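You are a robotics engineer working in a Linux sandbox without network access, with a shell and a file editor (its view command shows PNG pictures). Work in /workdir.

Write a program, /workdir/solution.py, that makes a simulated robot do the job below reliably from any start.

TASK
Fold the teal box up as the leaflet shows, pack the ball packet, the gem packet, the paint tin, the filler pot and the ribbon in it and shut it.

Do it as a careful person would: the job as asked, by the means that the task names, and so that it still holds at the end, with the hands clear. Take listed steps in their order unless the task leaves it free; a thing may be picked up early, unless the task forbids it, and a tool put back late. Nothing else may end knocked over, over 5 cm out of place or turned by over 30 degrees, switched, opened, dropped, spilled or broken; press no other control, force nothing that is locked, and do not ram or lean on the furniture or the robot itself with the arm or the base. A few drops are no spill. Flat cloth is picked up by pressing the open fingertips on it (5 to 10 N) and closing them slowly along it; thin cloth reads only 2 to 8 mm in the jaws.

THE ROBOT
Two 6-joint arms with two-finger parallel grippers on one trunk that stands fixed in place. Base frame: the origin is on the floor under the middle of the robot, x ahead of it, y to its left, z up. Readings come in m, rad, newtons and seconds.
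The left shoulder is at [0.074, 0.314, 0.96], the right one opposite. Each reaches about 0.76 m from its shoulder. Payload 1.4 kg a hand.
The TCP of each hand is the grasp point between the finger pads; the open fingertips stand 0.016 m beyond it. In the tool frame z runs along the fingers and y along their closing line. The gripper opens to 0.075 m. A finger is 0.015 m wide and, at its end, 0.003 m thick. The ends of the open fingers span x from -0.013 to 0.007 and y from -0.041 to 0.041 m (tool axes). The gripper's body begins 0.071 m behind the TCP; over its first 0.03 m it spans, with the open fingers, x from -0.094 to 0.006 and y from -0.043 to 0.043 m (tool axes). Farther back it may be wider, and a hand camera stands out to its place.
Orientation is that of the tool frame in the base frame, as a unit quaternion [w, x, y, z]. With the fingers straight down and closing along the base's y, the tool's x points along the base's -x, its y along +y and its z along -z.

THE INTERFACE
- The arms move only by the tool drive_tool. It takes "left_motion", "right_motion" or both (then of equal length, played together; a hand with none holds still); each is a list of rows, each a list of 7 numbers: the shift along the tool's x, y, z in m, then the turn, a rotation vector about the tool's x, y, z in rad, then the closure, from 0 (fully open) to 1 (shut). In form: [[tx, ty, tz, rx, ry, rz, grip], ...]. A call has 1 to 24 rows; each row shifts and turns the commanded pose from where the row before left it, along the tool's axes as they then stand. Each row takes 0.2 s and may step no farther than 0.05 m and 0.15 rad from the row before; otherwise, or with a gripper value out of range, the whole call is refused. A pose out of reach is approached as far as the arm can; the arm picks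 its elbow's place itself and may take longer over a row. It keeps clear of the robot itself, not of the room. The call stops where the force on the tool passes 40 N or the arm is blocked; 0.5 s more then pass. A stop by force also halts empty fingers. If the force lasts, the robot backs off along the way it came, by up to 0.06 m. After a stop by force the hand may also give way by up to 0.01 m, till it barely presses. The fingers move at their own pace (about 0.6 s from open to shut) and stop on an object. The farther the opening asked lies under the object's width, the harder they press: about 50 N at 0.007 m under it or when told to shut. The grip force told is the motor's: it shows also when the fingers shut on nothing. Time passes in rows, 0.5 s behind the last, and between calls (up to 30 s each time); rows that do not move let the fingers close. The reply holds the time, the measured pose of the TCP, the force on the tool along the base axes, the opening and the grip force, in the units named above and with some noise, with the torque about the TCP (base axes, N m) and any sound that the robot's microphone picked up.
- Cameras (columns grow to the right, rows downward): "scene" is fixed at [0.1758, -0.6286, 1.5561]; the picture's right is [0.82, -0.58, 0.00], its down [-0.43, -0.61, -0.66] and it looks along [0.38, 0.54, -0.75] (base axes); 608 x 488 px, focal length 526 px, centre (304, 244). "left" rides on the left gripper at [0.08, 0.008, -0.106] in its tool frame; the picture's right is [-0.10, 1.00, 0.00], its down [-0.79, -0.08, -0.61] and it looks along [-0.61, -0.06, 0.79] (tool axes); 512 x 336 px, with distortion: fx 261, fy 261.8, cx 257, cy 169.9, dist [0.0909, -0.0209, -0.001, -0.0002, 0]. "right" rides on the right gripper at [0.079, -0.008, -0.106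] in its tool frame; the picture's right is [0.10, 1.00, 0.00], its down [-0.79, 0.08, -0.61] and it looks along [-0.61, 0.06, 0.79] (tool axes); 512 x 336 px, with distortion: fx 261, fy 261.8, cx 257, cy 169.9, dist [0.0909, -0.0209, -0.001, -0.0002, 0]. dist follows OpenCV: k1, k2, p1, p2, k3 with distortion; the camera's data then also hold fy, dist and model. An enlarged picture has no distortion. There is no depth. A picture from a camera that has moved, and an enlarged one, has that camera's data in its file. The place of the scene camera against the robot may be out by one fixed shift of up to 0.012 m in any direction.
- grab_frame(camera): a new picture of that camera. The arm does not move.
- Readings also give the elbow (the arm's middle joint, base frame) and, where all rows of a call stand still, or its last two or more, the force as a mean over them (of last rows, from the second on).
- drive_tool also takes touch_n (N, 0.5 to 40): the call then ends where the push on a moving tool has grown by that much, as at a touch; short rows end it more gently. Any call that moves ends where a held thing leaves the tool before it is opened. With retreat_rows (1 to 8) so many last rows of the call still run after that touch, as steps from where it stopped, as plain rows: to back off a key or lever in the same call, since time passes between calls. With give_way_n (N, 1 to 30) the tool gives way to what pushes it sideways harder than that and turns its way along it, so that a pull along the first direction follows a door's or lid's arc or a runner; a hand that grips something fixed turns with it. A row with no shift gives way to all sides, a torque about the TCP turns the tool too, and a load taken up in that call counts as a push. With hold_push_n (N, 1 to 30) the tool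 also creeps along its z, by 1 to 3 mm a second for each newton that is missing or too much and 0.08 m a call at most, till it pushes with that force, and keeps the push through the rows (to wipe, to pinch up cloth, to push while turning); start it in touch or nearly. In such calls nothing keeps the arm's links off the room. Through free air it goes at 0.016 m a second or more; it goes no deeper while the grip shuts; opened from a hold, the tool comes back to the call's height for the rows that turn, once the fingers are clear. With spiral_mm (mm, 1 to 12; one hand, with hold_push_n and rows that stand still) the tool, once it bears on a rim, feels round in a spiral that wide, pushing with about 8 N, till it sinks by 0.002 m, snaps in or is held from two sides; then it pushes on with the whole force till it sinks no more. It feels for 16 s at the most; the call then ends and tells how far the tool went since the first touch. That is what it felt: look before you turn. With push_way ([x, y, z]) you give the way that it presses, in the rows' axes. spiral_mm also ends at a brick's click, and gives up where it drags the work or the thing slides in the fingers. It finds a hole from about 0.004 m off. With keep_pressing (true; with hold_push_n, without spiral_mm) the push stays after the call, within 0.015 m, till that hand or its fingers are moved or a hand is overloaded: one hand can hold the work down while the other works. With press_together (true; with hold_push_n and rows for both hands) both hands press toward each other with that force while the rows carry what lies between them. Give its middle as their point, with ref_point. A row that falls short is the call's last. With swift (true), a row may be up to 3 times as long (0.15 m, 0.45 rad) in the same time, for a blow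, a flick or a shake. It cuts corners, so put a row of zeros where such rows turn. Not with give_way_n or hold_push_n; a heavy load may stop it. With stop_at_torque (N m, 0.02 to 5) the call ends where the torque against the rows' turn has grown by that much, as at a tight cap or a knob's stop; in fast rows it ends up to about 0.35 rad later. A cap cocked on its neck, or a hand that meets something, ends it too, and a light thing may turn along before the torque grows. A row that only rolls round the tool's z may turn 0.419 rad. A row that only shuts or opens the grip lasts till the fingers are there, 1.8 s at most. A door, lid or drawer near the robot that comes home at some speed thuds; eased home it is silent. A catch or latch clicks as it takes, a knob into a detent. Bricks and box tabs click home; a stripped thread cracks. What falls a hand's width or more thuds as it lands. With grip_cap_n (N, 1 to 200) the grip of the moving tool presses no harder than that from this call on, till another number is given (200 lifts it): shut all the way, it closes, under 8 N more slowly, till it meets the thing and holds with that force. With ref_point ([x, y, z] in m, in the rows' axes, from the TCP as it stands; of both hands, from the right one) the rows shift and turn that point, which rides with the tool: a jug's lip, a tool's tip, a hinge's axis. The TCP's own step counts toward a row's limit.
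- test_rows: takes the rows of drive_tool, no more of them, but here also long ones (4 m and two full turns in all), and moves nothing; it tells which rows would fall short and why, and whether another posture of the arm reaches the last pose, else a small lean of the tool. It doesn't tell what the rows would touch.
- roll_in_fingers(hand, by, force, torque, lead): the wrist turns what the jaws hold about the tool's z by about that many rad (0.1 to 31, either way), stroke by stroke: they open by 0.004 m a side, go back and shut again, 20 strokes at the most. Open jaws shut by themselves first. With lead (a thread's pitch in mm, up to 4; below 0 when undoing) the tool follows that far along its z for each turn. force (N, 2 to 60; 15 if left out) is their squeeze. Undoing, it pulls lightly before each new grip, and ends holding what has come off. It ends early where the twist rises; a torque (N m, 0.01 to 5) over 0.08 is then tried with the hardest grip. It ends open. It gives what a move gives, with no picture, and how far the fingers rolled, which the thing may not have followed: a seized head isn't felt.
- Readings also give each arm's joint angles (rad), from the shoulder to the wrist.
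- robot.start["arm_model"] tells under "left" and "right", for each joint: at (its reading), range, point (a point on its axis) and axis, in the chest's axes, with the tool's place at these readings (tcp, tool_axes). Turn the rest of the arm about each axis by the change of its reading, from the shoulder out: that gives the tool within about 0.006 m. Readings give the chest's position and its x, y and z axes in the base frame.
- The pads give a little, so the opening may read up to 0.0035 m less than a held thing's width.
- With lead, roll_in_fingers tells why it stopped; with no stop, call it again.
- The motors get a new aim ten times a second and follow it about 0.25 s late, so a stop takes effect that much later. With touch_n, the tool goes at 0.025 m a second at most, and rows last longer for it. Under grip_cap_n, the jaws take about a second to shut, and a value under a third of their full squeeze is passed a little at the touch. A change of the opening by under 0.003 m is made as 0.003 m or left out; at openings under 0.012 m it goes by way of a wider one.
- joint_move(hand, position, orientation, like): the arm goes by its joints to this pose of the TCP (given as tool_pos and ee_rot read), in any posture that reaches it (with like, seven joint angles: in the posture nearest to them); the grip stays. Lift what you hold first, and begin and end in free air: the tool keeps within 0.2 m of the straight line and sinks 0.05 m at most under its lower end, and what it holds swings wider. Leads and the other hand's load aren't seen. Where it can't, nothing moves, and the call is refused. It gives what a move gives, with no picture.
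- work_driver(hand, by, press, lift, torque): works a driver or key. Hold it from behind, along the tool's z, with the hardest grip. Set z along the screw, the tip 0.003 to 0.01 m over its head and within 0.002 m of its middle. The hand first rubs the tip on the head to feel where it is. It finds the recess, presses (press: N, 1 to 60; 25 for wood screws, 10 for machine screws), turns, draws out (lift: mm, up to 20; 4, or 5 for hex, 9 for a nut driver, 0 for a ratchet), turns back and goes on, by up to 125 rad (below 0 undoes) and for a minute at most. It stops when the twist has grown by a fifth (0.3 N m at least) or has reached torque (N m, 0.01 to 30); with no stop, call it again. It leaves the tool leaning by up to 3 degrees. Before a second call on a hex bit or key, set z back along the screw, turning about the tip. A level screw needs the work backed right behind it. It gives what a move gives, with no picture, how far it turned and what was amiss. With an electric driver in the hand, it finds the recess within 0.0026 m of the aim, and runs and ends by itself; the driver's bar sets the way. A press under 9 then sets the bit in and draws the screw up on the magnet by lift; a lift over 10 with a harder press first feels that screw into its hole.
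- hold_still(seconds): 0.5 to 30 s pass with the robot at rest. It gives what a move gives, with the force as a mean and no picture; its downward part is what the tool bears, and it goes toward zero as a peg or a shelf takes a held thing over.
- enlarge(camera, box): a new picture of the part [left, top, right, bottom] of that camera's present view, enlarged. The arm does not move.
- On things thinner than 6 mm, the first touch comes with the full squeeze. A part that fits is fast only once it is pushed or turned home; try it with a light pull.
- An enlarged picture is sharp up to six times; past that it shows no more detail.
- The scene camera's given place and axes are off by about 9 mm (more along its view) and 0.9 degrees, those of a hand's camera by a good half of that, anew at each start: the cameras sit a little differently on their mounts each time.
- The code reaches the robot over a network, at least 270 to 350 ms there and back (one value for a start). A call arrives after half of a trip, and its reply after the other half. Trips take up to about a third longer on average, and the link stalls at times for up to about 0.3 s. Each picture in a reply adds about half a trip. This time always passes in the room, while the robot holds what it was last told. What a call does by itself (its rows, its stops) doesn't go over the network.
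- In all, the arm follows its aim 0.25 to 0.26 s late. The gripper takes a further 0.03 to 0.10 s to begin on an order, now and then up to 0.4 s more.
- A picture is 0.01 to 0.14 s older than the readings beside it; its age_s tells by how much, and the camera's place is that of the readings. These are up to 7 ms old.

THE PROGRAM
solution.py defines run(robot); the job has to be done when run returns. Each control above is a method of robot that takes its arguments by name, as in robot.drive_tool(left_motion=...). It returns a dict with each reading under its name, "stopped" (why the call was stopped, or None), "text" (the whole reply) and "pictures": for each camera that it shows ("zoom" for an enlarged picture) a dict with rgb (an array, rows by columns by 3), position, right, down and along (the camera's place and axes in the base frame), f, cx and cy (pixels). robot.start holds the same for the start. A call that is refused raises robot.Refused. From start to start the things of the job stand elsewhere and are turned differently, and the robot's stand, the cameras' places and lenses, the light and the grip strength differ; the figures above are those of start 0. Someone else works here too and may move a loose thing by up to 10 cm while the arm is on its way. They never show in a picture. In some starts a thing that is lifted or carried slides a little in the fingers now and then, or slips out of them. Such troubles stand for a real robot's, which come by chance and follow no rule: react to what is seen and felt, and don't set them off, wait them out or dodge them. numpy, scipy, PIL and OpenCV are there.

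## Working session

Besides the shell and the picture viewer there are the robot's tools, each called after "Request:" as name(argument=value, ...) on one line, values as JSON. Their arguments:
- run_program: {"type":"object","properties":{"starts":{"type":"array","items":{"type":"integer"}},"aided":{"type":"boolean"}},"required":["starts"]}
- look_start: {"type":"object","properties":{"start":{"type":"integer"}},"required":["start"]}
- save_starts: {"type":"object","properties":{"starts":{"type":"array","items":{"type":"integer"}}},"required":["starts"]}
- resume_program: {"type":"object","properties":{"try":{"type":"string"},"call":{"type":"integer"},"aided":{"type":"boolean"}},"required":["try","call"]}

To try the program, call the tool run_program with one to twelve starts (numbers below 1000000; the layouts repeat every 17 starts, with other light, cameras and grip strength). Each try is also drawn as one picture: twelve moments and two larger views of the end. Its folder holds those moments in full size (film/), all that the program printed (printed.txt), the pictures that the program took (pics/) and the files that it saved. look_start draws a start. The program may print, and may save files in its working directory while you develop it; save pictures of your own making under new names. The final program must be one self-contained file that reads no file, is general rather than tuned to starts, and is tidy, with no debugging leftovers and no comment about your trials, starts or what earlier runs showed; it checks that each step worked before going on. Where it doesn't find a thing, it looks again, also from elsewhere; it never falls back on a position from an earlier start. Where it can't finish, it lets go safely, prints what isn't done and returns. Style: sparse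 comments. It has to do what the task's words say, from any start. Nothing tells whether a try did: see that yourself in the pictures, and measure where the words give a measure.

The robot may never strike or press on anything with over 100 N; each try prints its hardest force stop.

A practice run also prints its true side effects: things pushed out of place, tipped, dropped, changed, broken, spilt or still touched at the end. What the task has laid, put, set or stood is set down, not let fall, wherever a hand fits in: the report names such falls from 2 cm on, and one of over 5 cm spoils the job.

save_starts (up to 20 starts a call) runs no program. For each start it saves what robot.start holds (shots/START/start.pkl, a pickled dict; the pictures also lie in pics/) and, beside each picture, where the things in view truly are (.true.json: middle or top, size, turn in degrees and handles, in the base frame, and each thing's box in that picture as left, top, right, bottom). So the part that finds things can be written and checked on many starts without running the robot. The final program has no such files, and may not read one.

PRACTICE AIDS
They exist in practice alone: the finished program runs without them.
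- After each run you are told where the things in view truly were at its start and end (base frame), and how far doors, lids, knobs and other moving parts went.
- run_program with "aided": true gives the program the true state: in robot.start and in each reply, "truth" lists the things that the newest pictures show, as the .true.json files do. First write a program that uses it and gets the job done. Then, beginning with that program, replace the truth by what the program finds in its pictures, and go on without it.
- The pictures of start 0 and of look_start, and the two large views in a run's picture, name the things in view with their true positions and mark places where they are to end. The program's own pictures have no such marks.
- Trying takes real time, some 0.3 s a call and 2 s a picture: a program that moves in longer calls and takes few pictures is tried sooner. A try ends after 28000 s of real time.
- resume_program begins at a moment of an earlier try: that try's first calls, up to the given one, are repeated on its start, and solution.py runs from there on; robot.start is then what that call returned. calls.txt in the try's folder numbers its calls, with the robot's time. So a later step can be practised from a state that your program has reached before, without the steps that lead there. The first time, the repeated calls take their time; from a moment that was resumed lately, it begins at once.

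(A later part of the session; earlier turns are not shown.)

```bash
cd /workdir && cat src/h_pack.py src/i_shut.py src/j_run.py
```

```text
BOARD = TABLE + 0.008


class Block:
    """An upright block, or a cylinder if it has no width; its pose is the middle of its bottom."""

    def __init__(self, length, width, height, pose=None):
        self.size = np.array([length, width or length, height]) / 1000
        self.radius = 0 if width else self.size[0] / 2
        self.pose = pose

    def beside(self, points):
        q = np.abs(points[..., :2]) - self.size[:2] / 2 + self.radius
        return np.linalg.norm(q.clip(0), axis=-1) + q.max(-1).clip(None, 0) - self.radius

    def distance(self, points):
        points = apply(inv(self.pose), points)
        return np.maximum(self.beside(points), points[..., 2] - self.size[2])

    def outline(self):
        ways = np.array([heading(a) for a in np.arange(16) * np.pi / 8])
        return (ways if self.radius else (1.5 * ways).clip(-1, 1)) * self.size / 2


class Item(Block):
    """A thing to pack; slot is its x, y and turn in the box, rim the edge of its top that has another colour."""

    def __init__(self, name, size, colour, slot, rim=0.0):
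        super().__init__(*size)
        self.name, self.dimensions, self.colour, self.rim = name, size, colour, rim
        self.slot = frame(rot(Z * slot[2] * RAD), [slot[0] / 1000, slot[1] / 1000, CARD / 2])

    def matches(self, view, box, near, span):
        """The best few scores and poses of the item in a view, in the plane of near and within span of it."""
        cell, turn = (0.001, 2) if span < 0.03 else (0.0025, 12)
        edge, half = round(span / cell), round(0.05 / cell)
        steps = np.arange(-edge - half, edge + half + 1) * cell
        grid = np.stack(np.broadcast_arrays(steps[:, None], steps, self.size[2]), -1)
        points = apply(near, grid)
        uv = view.project(points)
        rgb, seen = sample(view.rgb, uv), view.holds(uv)
        seen[seen] = box.hit(view.eye, points[seen] - view.eye)[0] > 0.97
        masks = colours(rgb)
        value = np.float32(rgb.max(-1) * (masks[self.colour] | masks["white"]) * seen)
        brightest = np.maximum(cv2.dilate(value, np.ones((int(0.03 / cell),) * 2)), 0.7 * np.percentile(view.rgb.max(-1), 90))
        top = (10 * (value / brightest - 0.68)).clip(-1, 1)
        if self.colour != "white":
            top = np.where(masks[self.colour] & (value > 0.55 * brightest), 1, top)
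        top = cv2.morphologyEx(np.float32(top), cv2.MORPH_CLOSE, np.ones((2 * int(0.003 / cell) + 1,) * 2)) * seen
        # the item's side may have any colour
        eye, patch = apply(inv(near), view.eye), grid[edge:-edge, edge:-edge]
        side = eye * self.size[2] / eye[2] * (span < 0.05)
        yaws, scores = [0] if self.radius else np.arange(-90, 90, turn) * RAD, []
        for yaw in yaws:
            away = [self.beside((patch - share * side) @ rot(Z * yaw)) for share in (0, 0.5, 1)]
            inside = (-(away[0] + self.rim) / 0.002).clip(0, 1)
            outside = (np.min(away, 0) / 0.002).clip(0, 1) * (np.min(away, 0) < 0.007)
            kernel = np.float32(inside / inside.sum() - outside / outside.sum()) / 2
            agree, shown = (cv2.matchTemplate(np.float32(image), k, cv2.TM_CCORR)
                            for image, k in ((top, kernel), (seen, np.abs(kernel))))
            scores.append(agree / np.maximum(shown, 0.5) - 0.7 * (1 - shown))
        best, which = np.max(scores, 0), np.argmax(scores, 0)
        peaks = np.argwhere(best == cv2.dilate(best, np.ones((int(0.04 / cell),) * 2)))
        return [(best[i, j], near @ frame(rot(Z * yaws[which[i, j]]), [(i - edge) * cell, (j - edge) * cell, 0]))
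                for i, j in sorted(peaks, key=lambda peak: -best[tuple(peak)])[:3]]

    def shade(self, view, pose):
        """The colour that the view shows on the item; a bright top may be washed out."""
        points = [apply(pose, self.outline() * share + Z * self.size[2] * level)
                  for share in (0.2, 0.4, 0.6, 0.8) for level in (1, 0.6, 0.2)]
        masks = colours(sample(view.rgb, view.project(np.array(points))))
        colour = max(("purple", "pink", "yellow"), key=lambda name: masks[name].mean())
        return colour if masks[colour].mean() > 0.08 else "white"

    def on_wood(self, view, pose):
        around = apply(pose, self.outline() * 1.5)
        return colours(sample(view.rgb, view.project(around)))["wood"].mean() > 0.6


class Packer(Builder):
    """Packs the things with the left hand."""

    PAD = TIP - 0.004 * Z
    WALLS = ((2.8, 170, 53, 81.5, 0), (2.8, 170, 53, -81.5, 0), (164, 10, 54, 0, 83), (164, 2.8, 50, 0, -83.5))

    def __init__(self, robot):
        super().__init__(robot)
        self.items = [Item("ball packet", (58, 40, 21), "white", (38, 26, 0)),
                      Item("gem packet", (46, 34, 18), "purple", (-42, -4, 0)),
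                      Item("paint tin", (45, None, 21), "white", (-30, 41, 0), 0.0035),
                      Item("filler pot", (48, None, 21), "yellow", (-27, -51, 0)),
                      Item("ribbon", (44, None, 18), "pink", (30, -27, 0))]
        self.seats = {}

    def obstacles(self, item):
        for other in self.items:
            if other.name in self.seats:
                other.pose = self.box.pose @ self.seats[other.name]
        walls = [Block(*size, self.box.pose @ frame(None, [x / 1000, y / 1000, 0])) for *size, x, y in self.WALLS]
        return walls + [other for other in self.items if other is not item and other.pose is not None]

    def clearance(self, item, points):
        near = [block for block in self.obstacles(item) if block.distance(points.reshape(-1, 3)[::17]).min() < 0.06]
        return np.min([block.distance(points).min(-1) for block in near] + [np.ones(points.shape[:-2])], 0)

    def margin(self, points, back=0.082):
        """How far these points keep from where the wings, the flap and the back wall are to be."""
        x, y, _ = np.moveaxis(apply(inv(self.box.pose), points), -1, 0)
        return np.minimum(0.073 - np.abs(x), np.minimum(0.069 - y, y + back)).min(-1)

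    def packed(self, item):
        if item.name not in self.seats:
            return False
        others = self.obstacles(item)[len(self.WALLS):]
        outline = apply(item.pose, item.outline())
        # the back wall shoves in what stands out a little there
        return self.margin(outline, 0.094) > -0.002 and all(other.distance(outline).min() > -0.004 for other in others)

    def reaching(self, point, bearing, tilt, roll=0):
        """The hand with its pads at the point, its camera towards the bearing and its top tilted that way."""
        cam = heading(bearing)
        return tool(-Z - np.tan(tilt * RAD) * cam + np.tan(roll * RAD) * np.cross(Z, cam), cam, point, self.PAD)

    def spot_item(self, item, view, near, span):
        """Takes an item's place from a view, be it in the box, on the board or on the table."""
        found = []
        for score, pose in item.matches(view, self.box, frame(None, [*near[:2], BOARD]), span):
            if score > 0.5 and item.shade(view, pose) == item.colour:
                boxed = self.margin(pose[None, :3, 3]) > -0.005
                height = self.box.pose[2, 3] + CARD / 2 if boxed else TABLE if item.on_wood(view, pose) else BOARD
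                alike = [(*other.matches(view, self.box, frame(None, [*pose[:2, 3], height]), 0.014)[0], other)
                         for other in self.items if other.colour == item.colour]
                score, pose, best = max(alike, key=lambda match: match[0])
                if best is item and score > (0.86 if span > 0.05 and item.colour == "white" else 0.7):
                    found.append((score, pose, boxed))
        if not found:
            return False
        item.score, item.pose, boxed = max(found, key=lambda match: match[0])
        self.seats.pop(item.name, None)
        if boxed:
            self.seats[item.name] = inv(self.box.pose) @ item.pose
        return True

    def overview(self, wanted):
        """Looks over the table and into the box until these items are seen."""
        hand, wanted = self.left, list(wanted)
        x, y, _ = self.box.spot
        stations = [(0.36, 0.22), (0.38, 0.10), (0.38, 0.34), (0.46, 0.2), (0.29, 0.2), (x - 0.03, y + 0.03), (x - 0.05, y - 0.03)]
        for station, turn in [(station, turn) for turn in (0, -0.9) for station in stations]:
            point = np.array([*station, TABLE + 0.17])
            poses = [self.reaching(point, self.inward(point) + turn, tilt) for tilt in (-10, 0, 10, 20, 30)]
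            self.go(hand, hand.easiest(poses, lambda pose: [pose]), 0)
            view = self.view(hand)
            for item in list(wanted):
                near, span = ((0.48, 0.15), 0.28) if item.pose is None else (item.pose[:2, 3], 0.28 if turn else 0.15)
                if self.spot_item(item, view, near, span):
                    wanted.remove(item)
            if not wanted:
                return
        raise Trouble(f"the {wanted[0].name} isn't to be seen")

    def inward(self, point):
        x, y, _ = self.left.chain.point[0] - point
        return np.arctan2(y, x)

    def inspect(self, item):
        """Looks at an item from as steeply above as the arm allows."""
        point = item.pose[:3, 3]
        poses = [backed(self.reaching(point, self.inward(point) + turn, tilt), 0.115)
                 for tilt in (0, 8, 16, 24, 32) for turn in (0, -0.8, 0.8, -1.5)]
        poses = [raised(pose, max(0, TABLE + 0.085 - pose[2, 3])) for pose in poses]
        self.travel(self.left, self.left.easiest(poses, lambda pose: [pose]), OPENING, TABLE + 0.085)
        if self.margin(point[None]) > -0.04:
            self.look(self.left)
        if not self.spot_item(item, self.view(self.left), point, 0.04):
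            self.overview([item])

    def plan_pick(self, item):
        """The hand's pose, the item's width in the jaws and their opening."""
        middle = apply(item.pose, Z * item.size[2] / 2)
        yaw = np.arctan2(item.pose[1, 0], item.pose[0, 0])
        options = []
        turns, offsets = (range(0, 360, 15), [0]) if item.radius else (range(0, 360, 90), (0, 0.011))
        for turn, offset, tilt, roll in itertools.product(turns, offsets, (0, 10, 18, 25, 31, 37, 43), (0, -10, 10)):
            pose = self.reaching(middle + offset * heading(yaw + turn * RAD), yaw + turn * RAD, tilt, roll)
            across = item.size[0 if turn % 180 else 1]
            cost = 0.0002 * abs(tilt - 20) + 0.0004 * abs(roll) + 0.4 * (across - item.size[1]) + 0.15 * offset
            cost -= 0.001 * np.cos(yaw + turn * RAD - self.inward(middle))
            for width in (min(OPENING, across + 0.022), across + 0.009):
                room = self.clearance(item, apply(pose, hand_hull(width)))
                options.append((cost - min(room, 0.006) - 0.4 * (width - across), pose, across, width))
        for _, pose, across, width in sorted(options, key=lambda option: option[0]):
            if min(self.left.ease(T) for T in (pose, backed(pose, 0.08), raised(pose, 0.01))) > 0.03:
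                return pose, across, width
        raise Trouble(f"the {item.name} is out of reach")

    def plan_place(self, item, hold, across):
        """The hand's pose that sets the item down near its slot, with room for the fingers; hold is the item in the hand."""
        steps = np.arange(-0.104, 0.105, 0.004)
        places = apply(self.box.pose, item.slot[:3, 3] + [(x, y, 0) for x in steps for y in steps])
        places = places[self.margin(places[:, None]) > item.size[1] / 2]
        away = np.linalg.norm(apply(inv(self.box.pose @ item.slot), places), axis=1)
        awaited = [Block(*other.dimensions, self.box.pose @ other.slot) for other in self.items
                   if other is not item and other.name not in self.seats]
        picked, options = np.arctan2(-hold[0, 2], -hold[2, 2]) / RAD, []
        for bearing, tilt in itertools.product(np.arange(45, 226, 15) * RAD + self.box.spot[2], (10, 17, 24)):
            if abs(tilt - picked) > 21:
                continue
            pose = self.reaching(np.zeros(3), bearing, tilt)
            outline = apply(pose @ hold, item.outline())
            shift = -np.r_[outline[:, :2].mean(0), outline[:, 2].min()]
            feet = places[:, None] + (outline + shift) * [1, 1, 0]
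            room = np.minimum(self.margin(feet) + 0.002, self.clearance(item, feet))
            free = np.flatnonzero(room > 0)
            if len(free):
                hull = apply(pose, hand_hull(across + 0.008)) + shift
                room = np.minimum(room[free], self.clearance(item, places[free, None] + hull)).clip(None, 0.007)
                crowding = sum((0.01 - block.distance(feet[free]).min(1)).clip(0) for block in awaited)
                costs = 0.15 * away[free] + 0.5 * crowding + 0.00008 * abs(tilt - picked) - room - 3 * room.clip(None, 0)
                options += [(costs[i], frame(None, places[free[i]] + shift) @ pose) for i in np.argsort(costs)[:6]]
        for _, pose in sorted(options, key=lambda option: option[0]):
            if min(self.left.ease(pose), self.left.ease(raised(pose, 0.06))) > 0.03:
                return pose
        raise Trouble(f"there is no room for the {item.name}")

    def pick(self, item):
        """Gives the hand's pose as it closed on the item, and the item's width in the jaws."""
        hand = self.left
        for _ in range(5):
            pose, across, width = self.plan_pick(item)
            seen, above = item.pose, backed(pose, 0.085)
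            self.travel(hand, hand.lifted(above, TABLE + 0.075 - above[2, 3]), OPENING, TABLE + 0.085)
            if not self.spot_item(item, self.view(hand), seen[:3, 3], 0.03):
                self.overview([item])
            elif gap(seen, item.pose)[0] < 0.012:
                pose, across, width = self.plan_pick(item)
                if gap(pose, above)[1] < 0.3:
                    break
        else:
            raise Trouble(f"the {item.name} doesn't stay in its place")
        self.plan_place(item, inv(pose) @ item.pose, across)
        self.move(hand, backed(pose, 0.03), width, speed=0.08, settle=2)
        self.move(hand, pose, speed=0.05, settle=1)
        hand.cap = 9
        self.grip(hand, 0)
        self.wait(0.5)
        return pose, across

    def holding(self, across, leeway=0.007):
        return across - 0.007 < self.left.opening < across + leeway

    def lower(self, pose):
        self.move(self.left, self.left.lifted(pose, 0.03), speed=0.06, settle=2)
        self.move(self.left, raised(pose, 0.009), speed=0.03)

    def set_down(self, pose, across):
        hand = self.left
        self.move(hand, raised(pose, -0.001), speed=0.03, settle=1)
        self.grip(hand, across + 0.008)
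        self.move(hand, hand.lifted(pose, 0.03), speed=0.05)

    def transfer(self, item):
        hand = self.left
        origin, across = self.pick(item)
        hold, boxed = inv(origin) @ item.pose, item.name in self.seats
        if boxed:
            self.unsure = {side + " back ear": (50, 100) for side in SIDES}
        try:
            if not self.holding(across):
                raise Trouble("the fingers have missed")
            if boxed and not self.holding(across, 0.0008):
                self.grip(hand, across + 0.01)
                raise Trouble("the fingers have caught the card too")
            self.move(hand, [hand.lifted(origin, height) for height in (0.03, 0.075)], speed=0.08)
            if not self.holding(across):
                raise Trouble("it has slipped")
            self.hover(hand, lambda: hand.lifted(self.plan_place(item, hold, across), 0.072), 0, TABLE + 0.08)
            place = self.plan_place(item, hold, across)
            item.pose = frame(None, (place @ hold)[:3, 3])
            self.seats.pop(item.name, None)
            self.travel(hand, hand.lifted(place, 0.072), 0)
            if not self.holding(across):
                raise Trouble("it has slipped")
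            self.lower(place)
            if hand.pose[2, 3] > place[2, 3] + 0.016:
                raise Trouble("something is in the way")
            self.set_down(place, across)
        except Trouble as trouble:
            print(f"Trouble with the {item.name}: {trouble}")
            if self.holding(across):
                item.pose = origin @ hold
                self.travel(hand, hand.lifted(origin, 0.075), 0, TABLE + 0.08)
                self.lower(origin)
                self.set_down(origin, across)
            else:
                self.grip(hand, min(OPENING, hand.opening + 0.008))
        finally:
            hand.cap = 200
        self.move(hand, hand.lifted(hand.want, TABLE + 0.09 - hand.want[2, 3]), speed=0.1)

    def pack(self):
        spot = self.tray_spot(0.082)
        if np.linalg.norm(spot[:2] - self.left.chain.point[0, :2]) > 0.53:
            spot = self.ground.spot((0.35, -0.03), 0.07, [(-0.1, 0.1, -0.15, 0.11), (-0.1, 0.1, -0.35, -0.15)])
        self.bring(spot)
        self.park(self.right)
        self.home = None
        self.overview([item for item in self.items if item.name not in self.seats] or self.items[:1])
        for item in self.items * 2:
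            for _ in range(5):
                if self.packed(item):
                    break
                self.transfer(item)
                self.inspect(item)
        for item in self.items:
            self.inspect(item)
        loose = [item.name for item in self.items if not self.packed(item)]
        if loose:
            raise Trouble(f"the {loose[0]} doesn't lie in the box")


class Closer(Packer):
    """Shuts the lid with the right hand while the left one steadies the box."""

    LID = "back", "lid", "flap"

    def steady(self):
        """The left hand holds the box down with the front wall's top edge in the gap between its fingers."""
        def pose(y, z):
            return self.astride([-0.045, y, z], 58, 0.013, 1)

        for _ in range(3):
            self.hover(self.left, lambda: pose(0.125, 0.095), 0.013)
            self.move(self.left, pose(0.098, 0.051), settle=2)
            self.move(self.left, pose(0.084, 0.051), speed=0.03, settle=1)
            self.move(self.left, pose(0.084, 0.038), speed=0.03)
            self.move(self.left, pose(0.085, 0.042), force=-9 * Z - Y)
            say('steady', (apply(inv(self.box.pose) @ self.left.pose, TIP) * 1e3))
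            if self.left.pose[2, 3] > self.left.want[2, 3] - 0.012:
                return
            self.unsteady()
        raise Trouble("the box can't be steadied")

    def unsteady(self):
        self.move(self.left, self.left.want)
        self.move(self.left, raised(backed(self.left.want, 0.04), 0.015))

    def prop(self):
        """Lifts the lid by its flap so that it stays off the table, in line with the back wall and with the flap half folded."""
        def pose(angles):
            grip = tool([np.sin(lean * RAD), np.cos(lean * RAD), 0], -X, np.array([0.025, -0.325, 0]))
            return self.box.folded(dict(zip(self.LID, angles))).frames["flap"] @ grip

        def now():
            return [self.box.fold[name] for name in self.LID]

        for _ in range(4):
            back, lid, flap = now()
            if back + 0.75 * lid > 15 and lid < 22 and flap < 74:
                return
            goal = 84, -0.5 * max(0, lid - 8), np.interp(flap, (50, 66, 72, 93), (66, 66, 52, 35))
            for lean in (15, 22, 30, 38):
                if min(self.right.ease(T) for T in (backed(pose(now()), 0.06), pose(now()), pose(goal))) > 0.07:
                    break
            self.hover(self.right, lambda: backed(pose(now()), 0.06), 0.04)
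            self.move(self.right, pose(now()), settle=1)
            start, end = now(), (max(30, back), 0.25 * lid, 62)
            self.unsure = {"back": (0, end[0] + 15), "lid": (min(lid, 0) - 3, lid + 5), "flap": (40, 95)}
            self.grip(self.right, 0.015)
            self.seize()
            self.move(self.right, list(map(pose, np.linspace(start, goal, 10))), force=-2 * Y, speed=0.1)
            self.wait(5)
            self.move(self.right, list(map(pose, np.linspace(goal, end, 8))), speed=0.1)
            self.let_go(0.04, 0.06)
            self.box = self.box.folded(dict(zip(self.LID, end)))
            self.see(self.right)
        raise Trouble("the lid can't be set up for shutting")

    def on_lid(self, back, lid, tilt, depth=22):
        """The open right hand whose rear finger pushes the lid: by its edge while that is low, then on its outer face."""
        panel = Box(np.eye(4), {"back": back, "lid": lid}).frames["lid"]
        if back + lid < 90 - tilt:
            point = apply(panel, [0, -0.3034, -CARD / 2]) - rot(X * tilt * RAD) @ Z * depth / 1000
        else:
            point = apply(panel, [0, depth / 1000 - 0.3024, -CARD / 2])
        return self.astride(point, -tilt, OPENING, -1, self.lean)

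    def tucking(self, lid, tilt, flap, lever):
        """Pose and opening of the right hand with one finger on the lid and the other on the flap."""
        frames = Box(np.eye(4), {"back": 85, "lid": lid, "flap": flap}).frames
        point = apply(frames["flap"], [0.01, -0.3024 - lever / 1000, -CARD / 2])
        normal, across = frames["lid"][:3, 2], rot(X * tilt * RAD) @ -Y
        width = (apply(frames["lid"], [0, -0.25, -CARD / 2]) - point) @ normal / (across @ normal)
        return self.astride(point, -tilt, width, 1, self.lean), width

    def pushing(self, back, lid):
        slopes = 109, 124, 134, 144, 151
        tilt, depth = (np.interp(back + lid, slopes, values) for values in ((35, 30, 22, 12, 5), (22, 25, 30, 32, 35)))
        return self.on_lid(back, lid, tilt, depth)

    @property
    def slope(self):
        return self.box.fold["back"] + self.box.fold["lid"]

    def lose_lid(self):
        """From here on the lid may stand anywhere, with its flap free or tucked in."""
        self.box = self.box.folded({"back": 60, "lid": 45})
        self.unsure = {"back": (15, 92), "lid": (-4, 90), "flap": (50, 100)}
        self.rivals = [({"back": 88, "flap": 89, "near wing": 89, "far wing": 89}, {"lid": (70, 96)})]

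    def held_up(self, limit):
        lag = self.right.pose[2, 3] - self.right.want[2, 3]
        say('lag', lag)
        return lag > limit

    def swing_lid(self):
        def behind():
            return self.pushing(self.box.fold["back"], self.box.fold["lid"]) @ frame(None, -0.015 * Y)

        self.hover(self.right, lambda: backed(behind(), 0.06), OPENING)
        self.move(self.right, behind(), speed=0.08, settle=1)
        back, lid = self.box.fold["back"], np.clip(self.box.fold["lid"], 0, 61)
        way = [(angle, lid) for angle in np.arange(89, back, -10)[::-1]] + [(89, angle) for angle in np.arange(62, lid, -9)[::-1]]
        self.lose_lid()
        self.move(self.right, [self.pushing(*angles) for angles in way], speed=0.08, settle=1)
        if self.held_up(0.012):
            raise Trouble("the wings don't go in")

    def tuck(self):
        """Curls the flap under, so that it enters behind the front wall as the lid comes down."""
        for curl in (0, 10, 5):
            for step in ((66, 0, 66, 34), (67, -4, 83, 28), (69, -7, 100, 25), (71, -9, 114 + curl, 25),
                         (74, -10, 117 + curl, 24), (78, -10, 117 + curl, 24), (82, -10, 116 + curl, 20), (84, -10, 113, 18)):
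                pose, width = self.tucking(*step)
                self.move(self.right, [pose] * 2, width, -1.5 * Y * (step[2] > 90), speed=0.04, settle=2)
                say('tuck', step)
            self.move(self.right, self.on_lid(89, 80, -5, 52), OPENING, speed=0.04, settle=1)
            self.move(self.right, self.on_lid(89, 85, 10, 52), speed=0.04)
            if not self.held_up(0.007):
                return
            self.move(self.right, [self.on_lid(89, 75, 0, 52), self.pushing(89, 62)], speed=0.04)
        raise Trouble("the flap doesn't go in")

    def press(self):
        for step in ((89, 87, 15), (90, 90, 15), (90, 92, 15)):
            self.move(self.right, self.on_lid(*step, 52), speed=0.04, settle=1)
            if self.held_up(0.015):
                raise Trouble("the lid doesn't go down")
        self.wait(15)
        self.move(self.right, raised(self.right.want, 0.09), speed=0.04)

    def shut(self):
        hand = self.right
        if self.unsure:
            self.search(hand)
        if self.slope > 175:
            return
        if self.box.fold["back"] < 60:
            self.bring(self.tray_spot(0.082))
        self.park(hand)
        self.steady()
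        if self.slope > 100:
            self.lose_lid()
            self.search(hand)
        if self.slope < 100:
            for side in SIDES:
                if self.box.fold[side + " back ear"] < 78:
                    self.ear(side + " back ear", 78, 110)
            self.prop()
        for self.lean in (0, 8, 14, 20):
            if min(hand.ease(T) for T in (self.pushing(25, 0), self.pushing(89, 10), self.tucking(82, -10, 116, 20)[0])) > 0.07:
                break
        if self.slope < 168:
            self.swing_lid()
            self.tuck()
        else:
            self.go(hand, raised(self.on_lid(89, 81, 10, 52), 0.02), OPENING)
            self.lose_lid()
        self.press()
        self.unsteady()
        self.park(self.left, TABLE + 0.11)
        self.search(hand)
        if self.slope < 175:
            raise Trouble("the lid doesn't stay shut")


class Job(Closer):
    def steps(self):
        return [("finding the box", self.survey),
                ("the side walls", self.sides),
                ("gauging the left arm", self.gauge_left),
                ("the ears", self.ears),
                ("the front wall", self.front),
                ("the wall's top", self.top),
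                ("the inner wall", self.tray),
                ("the back wall", self.back),
                ("the wings and the flap", self.wings),
                ("packing", self.pack),
                ("shutting the lid", self.shut)]

    def withdraw(self):
        """Lets go and lifts both hands clear."""
        waiting = list(self.hands)
        for hand in self.hands[::-1] * 3:
            if hand in waiting:
                try:
                    if apply(hand.want, TIP)[2] < self.clear_height():
                        self.travel(hand, hand.want, min(OPENING, hand.opening + 0.02))
                    self.park(hand)
                    waiting.remove(hand)
                except Trouble as trouble:
                    print(f"The {hand.name} hand can't withdraw: {trouble}")
        self.drop_hold()

    def attempt(self, name, step):
        for _ in range(5):
            try:
                step()
                return True
            except (Trouble, self.robot.Refused) as trouble:
                print(f"Trouble with {name}: {trouble}")
                self.withdraw()
        return False


def run(robot):
    job = Job(robot)
    steps = job.steps()
    while steps and job.attempt(*steps[0]):
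        steps.pop(0)
    job.withdraw()
    print("Not done: " + ", ".join(name for name, _ in steps) if steps else "The box is folded, packed and shut.")
```

```bash
cd /workdir && cat src/d_arm.py src/e_watch.py
```

```text
OPENING = 0.075
TIP = np.array([-0.003, 0, 0.016])
NO_FORCE = np.zeros(3)


class Trouble(Exception):
    pass


def tool(z, cam, point, at=TIP):
    """The pose with the fingers along z, the camera towards cam and the tool's point at on this point."""
    R = aim(z, cam)
    return frame(R, point - R @ at)


def raised(pose, height):
    return frame(None, Z * height) @ pose


def backed(pose, distance):
    return pose @ frame(None, -Z * distance)


def hand_hull(width):
    """Points on the fingers, the gripper's body and the camera, with the jaws this wide."""
    fingers = [(x, side * (500 * width + y), 16 - d) for d in range(0, 72, 7) for x in np.linspace(-13 - 0.93 * d, 7, 5)
               for y in (0, 3 + 0.325 * d) for side in (-1, 1)]
    body = itertools.product(np.linspace(-94, 6, 6), (-43, 0, 43), [-71])
    camera = itertools.product((60, 97), (-20, 20), (-93, -118))
    return np.array([*fingers, *body, *camera]) / 1000


class Hand:
    """One arm: what it was told, where it is meant to be, and how its readings differ from the truth."""

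    # joint offsets, base shift, camera shift and turn, give of the big and the small joints under weight
    PRIOR = np.r_[0, -0.03, np.zeros(13), 0.1 * RAD, 0.7 * RAD]
    SPREAD = np.r_[0.02, 0.04, 0.04, 0.08, 0.04, 0.03, [0.015] * 3, 0.004, 0.004, 0.007, [0.007] * 3, 0.04 * RAD, 0.3 * RAD]
    SOFTNESS = 1 / np.repeat([80, 10], 3)
    FLEX = np.repeat([0.06, 0.42], 3) * RAD
    # balls that stand for the hand
    BALLS = np.array([(0, 0, 0, 24), (-12, 0, -35, 17), (-50, 0, -50, 17), (-12, 35, -85, 15), (-12, -35, -85, 15),
                      (-75, 35, -85, 15), (-75, -35, -85, 15), (-44, 0, -125, 32), (80, 0, -106, 15)]) / 1000

    def __init__(self, start, name):
        self.name = name
        self.chain = Chain(start, name)
        self.mount = inv(read_pose(start, name)) @ View(start["pictures"][name]).read
        self.errors = self.PRIOR.copy()
        self.width, self.at, self.cap = OPENING, TIP, 200
        self.note(start)
        self.yield_to_stop()
        self.adrift = False

    def note(self, reply):
        self.read = read_pose(reply, self.name)
        self.opening, self.squeeze = reply[self.name + "_gripper_width"], reply[self.name + "_gripper_force"]

    def yield_to_stop(self):
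        self.told, self.force, self.trim, self.adrift = self.read, NO_FORCE, np.zeros(6), True
        self.want = self.true(self.chain.solve(self.read)[0])

    def bend(self, q, errors):
        return errors[:6] - np.repeat(errors[15:], 3) * self.chain.weights(q)

    def true(self, q, errors=None):
        errors = self.errors if errors is None else errors
        return frame(None, errors[6:9]) @ self.chain.forward(q + self.bend(q, errors))

    def joints(self, pose):
        """What the motors read when the hand truly has this pose."""
        q = self.chain.solve(frame(None, -self.errors[6:9]) @ pose)[0]
        return q - self.bend(q - self.bend(q, self.errors), self.errors)

    def lens(self, errors):
        return self.mount @ frame(rot(errors[12:15]), errors[9:12])

    def camera(self, view, errors=None):
        errors = self.errors if errors is None else errors
        q = self.chain.solve(view.read @ inv(self.mount))[0]
        return self.true(q, errors) @ self.lens(errors)

    def order(self, pose, force=NO_FORCE, at=TIP):
        """The joint angles to command so that the soft arm has this pose and pushes with this force."""
        q = self.joints(pose)
        if not force.any():
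            return q
        lead = self.chain.torques(q, at, force) * (self.SOFTNESS + self.FLEX)
        shift, turn = gap(self.chain.forward(q), self.chain.forward(q + lead))
        return q + lead / max(1, shift / 0.082, turn / 0.26)

    @property
    def pose(self):
        q = self.chain.solve(self.read)[0]
        return self.true(q - self.FLEX * self.chain.torques(q, self.at, self.force))

    def ease(self, pose, force=NO_FORCE, at=TIP):
        """How far this pose keeps from the joints' ends, the table, the trunk and the other arm; below 0 it can't be had."""
        height = (apply(pose, self.BALLS[3:, :3])[:, 2] - self.BALLS[3:, 3]).min() - TABLE - 0.01
        return min(3 * height, *(self.room(self.order(pose, f, at)) for f in ((force, NO_FORCE) if force.any() else (force,))))

    def lifted(self, pose, height):
        """The pose raised, and drawn in as far as the arm's length asks for."""
        pose = raised(pose, max(0, height))
        inward = frame(None, 0.005 * unit((self.chain.point[0] - pose[:3, 3]) * [1, 1, 0]))
        for _ in range(30):
            if self.joints(pose)[2] > self.chain.range[2, 0] + 0.04:
                break
            pose = inward @ pose
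        return pose

    def balls(self, pose):
        elbow, knuckle, wrist = self.chain.solve(pose)[1]
        centres = np.vstack([apply(pose, self.BALLS[:, :3]), wrist, knuckle, (elbow + 3 * knuckle) / 4])
        return np.c_[centres, np.r_[self.BALLS[:, 3], 0.05, 0.04, 0.05]]

    def room(self, q):
        balls = self.balls(self.chain.forward(q))
        plate = np.hypot(np.maximum(balls[:, 0] - 0.175, 0), np.maximum(np.abs(balls[:, 2] - 0.858) - 0.038, 0))
        other = (np.linalg.norm(balls[:, None, :3] - self.others[:, :3], axis=2) - self.others[:, 3]).min(1)
        room = (np.minimum(plate, other) - balls[:, 3]).min()
        return min((q - self.chain.range[:, 0]).min(), (self.chain.range[:, 1] - q).min(), 3 * room)

    def easiest(self, options, poses, enough=0.07):
        """The first option whose poses are all had with ease, else the one that comes nearest to that."""
        best, most = None, -np.inf
        for option in options:
            ease = min(self.ease(*p) if isinstance(p, tuple) else self.ease(p) for p in poses(option))
            if ease > most:
                best, most = option, ease
            if ease > enough:
                break
        return best

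    def calibrate(self, sightings, spot, leeway):
        """Fits the errors to views of the box at rest; gives the box's spot and each view's misfit in m."""
        seen = [(view, inv(view.pose) @ fit.box.pose, fit.covariance[:6, :6]) for view, fit in sightings]
        seen = [(view, T, np.linalg.inv(np.linalg.cholesky(4 * C + np.diag(np.repeat([0.0005, 0.002], 3) ** 2))))
                for view, T, C in seen]
        prior, spread = np.r_[self.PRIOR, spot], np.r_[self.SPREAD, leeway, leeway, 5 * leeway]

        def misses(p):
            box = lying(*p[-3:])
            poses = [self.camera(view, p[:-3]) @ T for view, T, _ in seen]
            return [np.r_[T[:3, 3] - box[:3, 3], rotvec(T[:3, :3] @ box[:3, :3].T)] for T in poses]

        def residuals(p):
            return np.concatenate([W @ miss for miss, (_, _, W) in zip(misses(p), seen)] + [(p - prior) / spread])

        p = least_squares(residuals, np.r_[self.errors, spot], loss="soft_l1", f_scale=2, x_scale=spread, ftol=1e-3).x
        self.errors = p[:-3]
        self.want = self.true(self.chain.solve(self.told)[0])
        return p[-3:], np.linalg.norm(np.array(misses(p))[:, :3], axis=1)


class Rig:
    """Moves the hands by true poses."""

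    def __init__(self, robot):
        self.robot = robot
        self.left, self.right = self.hands = [Hand(robot.start, name) for name in ("left", "right")]
        self.clicks = 0
        self.note(robot.start)

    def note(self, reply):
        for hand in self.hands:
            hand.note(reply)
        for hand, other in (self.hands, self.hands[::-1]):
            hand.others = other.balls(other.read)
        self.clicks += sum(line.count("click") for line in reply.get("text", "").split("\n") if line.startswith("heard"))
        return reply

    def wait(self, seconds):
        self.note(self.robot.hold_still(seconds=seconds))

    def view(self, hand):
        view = View(self.robot.grab_frame(camera=hand.name)["pictures"][hand.name])
        hull = hand_hull(hand.opening + 0.001)
        fingers, body = hull[hull[:, 2] > -0.06], hull[hull[:, 2] == -0.071]
        parts = fingers[fingers[:, 1] > 0], fingers[fingers[:, 1] < 0], np.r_[body, body - 0.035 * Z]
        view.pose = hand.lens(hand.errors)
        view.hide(parts)
        view.pose = hand.camera(view)
        return view

    def play(self, hand, steps, cap=200):
        """Drives through joint angles and openings. A card's edge that slips off a finger is no reason to stop."""
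        for _ in range(50):
            rows, reached, told = [], [], hand.told
            for index, (q, width) in enumerate(steps):
                pose = hand.chain.forward(np.clip(q, *(hand.chain.range + [0.005, -0.005]).T))
                shift, turn = gap(told, pose)
                count = int(max(shift / 0.048, turn / 0.145)) + 1
                for way in [blend(told, pose, (i + 1) / count) for i in range(count)]:
                    step, told = inv(told) @ way, way
                    rows.append([*step[:3, 3].tolist(), *rotvec(step[:3, :3]).tolist(),
                                 float(np.clip(1 - width / OPENING, 0, 1))])
                    reached.append((index, way))
            reply = self.note(self.robot.drive_tool(**{hand.name + "_motion": rows[:24]}, grip_cap_n=min(cap, hand.cap)))
            stop = reply["stopped"]
            short = re.search(r"row (\d+): ([^;]*); short by (\S+) m and ([\d.]+) rad", reply["text"])
            if stop:
                self.recover(hand, stop)
                steps = steps[reached[int(re.search(r"row (\d+)", stop)[1]) - 1][0]:]
            elif short:
                if float(short[3]) > 0.008 or float(short[4]) > 0.15:
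                    hand.yield_to_stop()
                    raise Trouble(short[2])
                hand.told, hand.adrift = hand.read, True
                steps = steps[reached[int(short[1]) - 1][0] + 1:]
                if not steps:
                    return
            elif len(rows) > 24:
                hand.told, steps = reached[23][1], steps[reached[24][0]:]
            else:
                hand.told = told
                return
        raise Trouble("the arm keeps being stopped")

    def recover(self, hand, stop):
        """A stop takes the push off both hands; one that was holding the work takes it up again."""
        other = self.left if hand is self.right else self.right
        for each in self.hands:
            each.told, each.adrift = each.read, True
        if other.name + " hand" in stop:
            other.yield_to_stop()
        elif other.force.any():
            self.move(other, other.want, force=other.force, at=other.at)
        if "left the tool" not in stop:
            hand.yield_to_stop()
            raise Trouble(stop)

    def move(self, hand, poses, width=None, force=NO_FORCE, at=TIP, speed=0.15, turn=0.7, settle=0, cap=200):
        """Goes straight from pose to pose; settle is how often the arm's lag is then made up for."""
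        poses = poses if isinstance(poses, list) else [poses]
        widths = width if isinstance(width, list) else [hand.width if width is None else width] * len(poses)
        steps = []
        for pose, hand.width in zip(poses, widths):
            shift, angle = gap(hand.want, pose)
            count = int(max(5 * shift / speed, 5 * angle / turn, np.linalg.norm(force - hand.force) / 4)) + 1
            for s in np.arange(1, count + 1) / count:
                q = hand.order(hand.lifted(blend(hand.want, pose, s), 0), (1 - s) * hand.force + s * force, at)
                steps.append((q + hand.trim, hand.width))
            hand.want, hand.force, hand.at = pose, force, at
        self.play(hand, steps, cap)
        for _ in range(settle):
            if np.linalg.norm(apply(hand.pose, at) - apply(hand.want, at)) < 0.001:
                break
            lag = hand.joints(hand.want) - hand.joints(hand.pose)
            hand.trim = np.clip(hand.trim + 0.8 * lag, -0.03, 0.03)
            self.play(hand, [(hand.order(hand.want, force, at) + hand.trim, hand.width)], cap)

    def grip(self, hand, width, cap=200):
        self.move(hand, [hand.want] * 3, width, hand.force, hand.at, cap=cap)

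    def travel(self, hand, pose, width=None, over=0.0):
        """Goes by the joints through free air, on a long way with the fingertips at the height over; they close last."""
        way = [hand.want, hand.lifted(pose, 0)]
        shift, turn = gap(*way)
        if shift > 0.05 or turn > 0.5:
            way[1:1] = [hand.lifted(T, over - apply(T, TIP)[2]) for T in way]
        if hand.adrift:
            self.anchor(hand)
        low, high = (hand.chain.range + [0.01, -0.01]).T
        way = [np.clip(hand.joints(T), low, high) for T in way]
        width = hand.width if width is None else width
        steps = []
        for a, b in zip(way, way[1:]):
            hand.width = width if b is way[-1] else max(width, hand.width)
            count = int(np.abs(b - a) @ [0.5, 0.5, 0.4, 0.25, 0.2, 0.05] / 0.06 + np.abs(b - a).max() / 0.16) + 1
            steps += [(q, hand.width) for q in np.linspace(a, b, count + 1)[1:]]
        hand.want, hand.force, hand.trim = hand.true(way[-1]), NO_FORCE, np.zeros(6)
        self.play(hand, steps)

    def anchor(self, hand):
        """After a stop the commanded pose is known only roughly; a move by the joints sets it anew."""
        pose = hand.read
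        x, y, z, w = Rotation.from_matrix(pose[:3, :3]).as_quat().tolist()
        try:
            self.note(self.robot.joint_move(hand=hand.name, position=pose[:3, 3].tolist(), orientation=[w, x, y, z]))
        except self.robot.Refused:
            return
        hand.told, hand.adrift = pose, False


class Ground:
    """Where the table is free, by the votes of several views."""

    CELL = 0.005
    XS, YS = np.arange(0.15, 0.75, CELL), np.arange(-0.7, 0.4, CELL)

    def __init__(self, views):
        points = np.stack(np.broadcast_arrays(self.XS[:, None], self.YS, TABLE), -1)
        red, _, blue = np.moveaxis([view.rgb for view in views], -1, 0)
        warmth = (red - blue).clip(0) / np.sqrt(red + 10)
        flat = (warmth > 0.55 * np.percentile(warmth, 96)) | (np.array([view.teal for view in views]) > 0.15)
        past_fingers = cv2.erode(np.float32(np.sum(flat, 0) > 1), np.ones((7, 7)))
        seen = free = 0
        for view, mask in zip(views, flat):
            uv = view.project(points)
            steep = (view.eye[2] - TABLE) / np.linalg.norm(points - view.eye, axis=-1)
            vote = steep ** 8 * view.holds(uv) * sample(past_fingers, uv)
            seen, free = seen + vote, free + vote * sample(np.float32(mask), uv)
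        self.blocked = cv2.medianBlur(np.float32(free < 0.55 * seen), 3)
        off_table = self.blocked[:, (self.YS > -0.45) & (self.YS < -0.08)].mean(1) > 0.25
        self.edge = self.XS[off_table & (self.XS < 0.42)].max(initial=0.15) + self.CELL / 2
        self.blocked[self.XS < self.edge + 0.015] = 0

    def spot(self, ideal, support, parts):
        """The spot nearest to the ideal one that is support behind the table's edge and has these rectangles free."""
        def cost(spot):
            x, y = self.XS - spot[0], self.YS - spot[1]
            hits = sum(self.blocked[(x > x0) & (x < x1)][:, (y > y0) & (y < y1)].sum() for x0, x1, y0, y1 in parts)
            overhang = max(0, self.edge + support - spot[0])
            return 0.01 * hits + 30 * overhang + np.hypot(2 * (spot[0] - ideal[0]), spot[1] - ideal[1])

        shifts = itertools.product(np.arange(-0.04, 0.061, self.CELL), np.arange(-0.2, 0.001, self.CELL))
        return (*min((np.add(ideal, shift) for shift in shifts), key=cost), 0.0)


class Watch(Rig):
    """Keeps track of the box."""

    PARKS = {"left": (0.29, 0.48, 0.96), "right": (0.29, -0.48, 0.96)}
    # fingertips (x; y from the box's middle; height), the camera's side, and where the fingers point
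    STUDIES = {
        "right": [(0.34, -0.02, 0.19, 180, 0.1, 0), (0.40, 0.03, 0.16, 250, 0, 0.2), (0.33, 0.08, 0.15, 215, 0.2, 0.4),
                  (0.45, 0.04, 0.13, 170, 0.45, 0), (0.40, 0.04, 0.11, 125, 0, -0.1), (0.38, -0.12, 0.17, 95, 0.1, -0.2),
                  (0.32, -0.13, 0.11, 150, -0.2, -0.2), (0.44, -0.18, 0.12, 190, 0.3, -0.3),
                  (0.36, -0.22, 0.12, 230, -0.3, 0), (0.44, -0.16, 0.15, 275, 0.3, 0.1),
                  (0.35, -0.05, 0.11, 265, -0.35, 0.1), (0.32, -0.06, 0.12, 185, 0, 0.5)],
        "left": [(0.40, 0.24, 0.19, 90, 0.1, -0.35), (0.33, 0.16, 0.16, 130, 0.1, -0.1), (0.45, 0.20, 0.13, 60, 0, -0.3),
                 (0.42, 0.12, 0.12, 175, 0.3, -0.5), (0.32, 0.10, 0.13, 200, 0, -0.2), (0.34, 0.02, 0.15, 160, 0.3, -0.4),
                 (0.40, 0.06, 0.12, 100, 0.35, -0.3), (0.36, 0.24, 0.12, 105, -0.25, -0.1), (0.31, 0.17, 0.11, 170, -0.2, 0),
                 (0.44, 0.28, 0.13, 70, -0.1, -0.6)],
    }

    def __init__(self, robot):
        super().__init__(robot)
        self.box = Box(lying(0.43, -0.25, 0))
        # the range of each crease that has moved unseen, and other states that the box may have sprung to
        self.unsure, self.rivals = {}, []
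        self.ground = self.scene_pose = self.home = None

    def scene(self):
        view = View(self.robot.grab_frame(camera="scene")["pictures"]["scene"])
        view.pose = view.read if self.scene_pose is None else self.scene_pose
        return view

    def clear_height(self):
        """A height that clears the box, wherever its unsure creases stand."""
        ranges = itertools.product(*(np.linspace(low, high, 4) for low, high in self.unsure.values()))
        boxes = [self.box.folded(dict(zip(self.unsure, angles))) for angles in ranges]
        top = max(apply(T, corners)[:, 2].max() for box in boxes for T, corners in zip(box.frames.values(), HULLS))
        return max(TABLE + 0.085, top + (0.02 if self.unsure else 0.035))

    def go(self, hand, pose, width=None, over=None):
        self.travel(hand, pose, width, over or self.clear_height())

    def park(self, hand, over=None):
        pose = tool(-Z, -X, np.array(self.PARKS[hand.name]))
        if gap(pose, hand.want)[0] > 0.01:
            self.go(hand, pose, OPENING, over)

    def levelled(self):
        return self.box.moved(lying(*self.box.spot))

    def look(self, hand):
        """Takes the box's state from this hand's camera, if the picture settles it."""
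        view = self.view(hand)
        states = [({}, self.unsure), *self.rivals]
        tried = [(find_box(self.levelled().folded(fold), view, unsure), unsure) for fold, unsure in states]
        enough = max(fit.merit for fit, _ in tried) - 20
        fits = [fit for fit, unsure in tried if fit.good and fit.merit > enough and all(map(fit.shows, unsure))]
        if fits:
            self.box, self.unsure, self.rivals = max(fits, key=lambda fit: fit.merit).box, {}, []
        return bool(fits)

    def glance(self):
        """Takes the box's rough place from the scene camera."""
        play = LYING * [1, 1, 8, 1, 1, 1]
        fit = find_box(self.levelled(), self.scene(), self.unsure, play, 0.25, 0.8)
        if fit.count > 60 and fit.share > 0.5:
            self.box = self.box.moved(lying(*fit.box.spot))

    def search(self, hand):
        """Looks at the box from several sides until it is seen."""
        for _ in range(2):
            crease = next(reversed(self.unsure), "base")
            middle = apply(self.box.frames[crease], np.r_[PANELS[crease][3].mean(0), 0])
            middle = np.r_[(2 * middle[:2] + self.box.pose[:2, 3]) / 3, self.clear_height() + 0.04]
            for lean, distance in ((0.15, 0.07), (0.4, 0.14)):
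                poses = [tool(-Z - lean * side, side, middle + distance * side) for side in map(heading, np.arange(8) * np.pi / 4)]
                poses = [T for T in poses if hand.ease(T) > 0.03 and T[0, 3] < self.box.spot[0] + 0.08]
                for pose in sorted(poses, key=lambda T: gap(T, hand.want)[1]):
                    self.go(hand, pose, 0)
                    if self.look(hand):
                        return
            self.glance()
        raise Trouble("the box can't be made out")

    def see(self, hand):
        if not self.look(hand):
            self.search(hand)

    def lies_at(self, spot, leeway=0.012):
        shift, turn = gap(self.box.pose, lying(*spot))
        return shift < leeway and turn < 6 * leeway

    def hover(self, hand, pose, width, over=None):
        """Goes to a pose that is a function of the box, and makes sure from there that the box is where it was."""
        for _ in range(5):
            if self.home and not self.lies_at(self.home, 0.03):
                raise Trouble("the box has been moved")
            aimed = pose()
            self.go(hand, aimed, width, over)
            if not self.look(hand):
                before = None if self.unsure else self.box.pose
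                self.search(hand)
                if before is not None and gap(before, self.box.pose)[0] < 0.005:
                    self.go(hand, pose(), width, over)
                    return
            elif gap(aimed, pose())[0] < 0.015:
                return
        raise Trouble("the box doesn't stay in its place")

    def study(self, hand, leeway):
        """Learns the arm's errors from many views of the box; leeway is how well its place is known."""
        views, sightings, spot = [], [], self.box.spot
        for x, y, z, cam, *lean in self.STUDIES[hand.name]:
            point = np.array([x, spot[1] + y, TABLE + z])
            out = unit((point - hand.chain.point[0]) * [1, 1, 0])
            poses = [tool([*lean, -1] + 0.12 * k * out, heading(cam * RAD), point - 0.025 * k * out) for k in range(4)]
            pose = hand.easiest(poses, lambda pose: [pose], 0.03)
            if hand.ease(pose) < 0.03:
                continue
            self.go(hand, pose, OPENING)
            views.append(self.view(hand))
            fit = find_box(self.box, views[-1], None, LOOSE, reaches=(40, 30, 20, 12, 8, 5, 3, 2, 2))
            if fit.good and fit.count > 75:
                sightings.append((views[-1], fit))
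                if len(sightings) in (1, 4):
                    self.box = self.box.moved(lying(*hand.calibrate(sightings, spot, leeway)[0]))
        if len(sightings) < 6:
            raise Trouble("too few views show the box")
        spot, misses = hand.calibrate(sightings, spot, leeway)
        self.box = self.box.moved(lying(*spot))
        if np.sort(misses)[-2] > 0.008:
            hand.errors = hand.PRIOR.copy()
            hand.yield_to_stop()
            raise Trouble("the views of the box disagree")
        for view in views:
            view.pose = hand.camera(view)
        return views

    def survey(self):
        self.park(self.left)
        self.glance()
        views = self.study(self.right, 0.03)
        for x, y, lean in ((0.37, 0.04, 0), (0.48, 0, 0.25), (0.47, -0.15, 0.2), (0.36, -0.3, -0.2)):
            self.go(self.right, tool([lean, 0, -1], -X, np.array([x, y, TABLE + 0.19])))
            views.append(self.view(self.right))
        self.ground = Ground(views)
        view = self.scene()
        fit = find_box(self.box, view, None, LOOSE * [0.4, 0.4, 0.4, 0.1, 0.1, 0.1])
        if fit.good:
            self.scene_pose = self.box.pose @ inv(fit.box.pose) @ view.pose
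```

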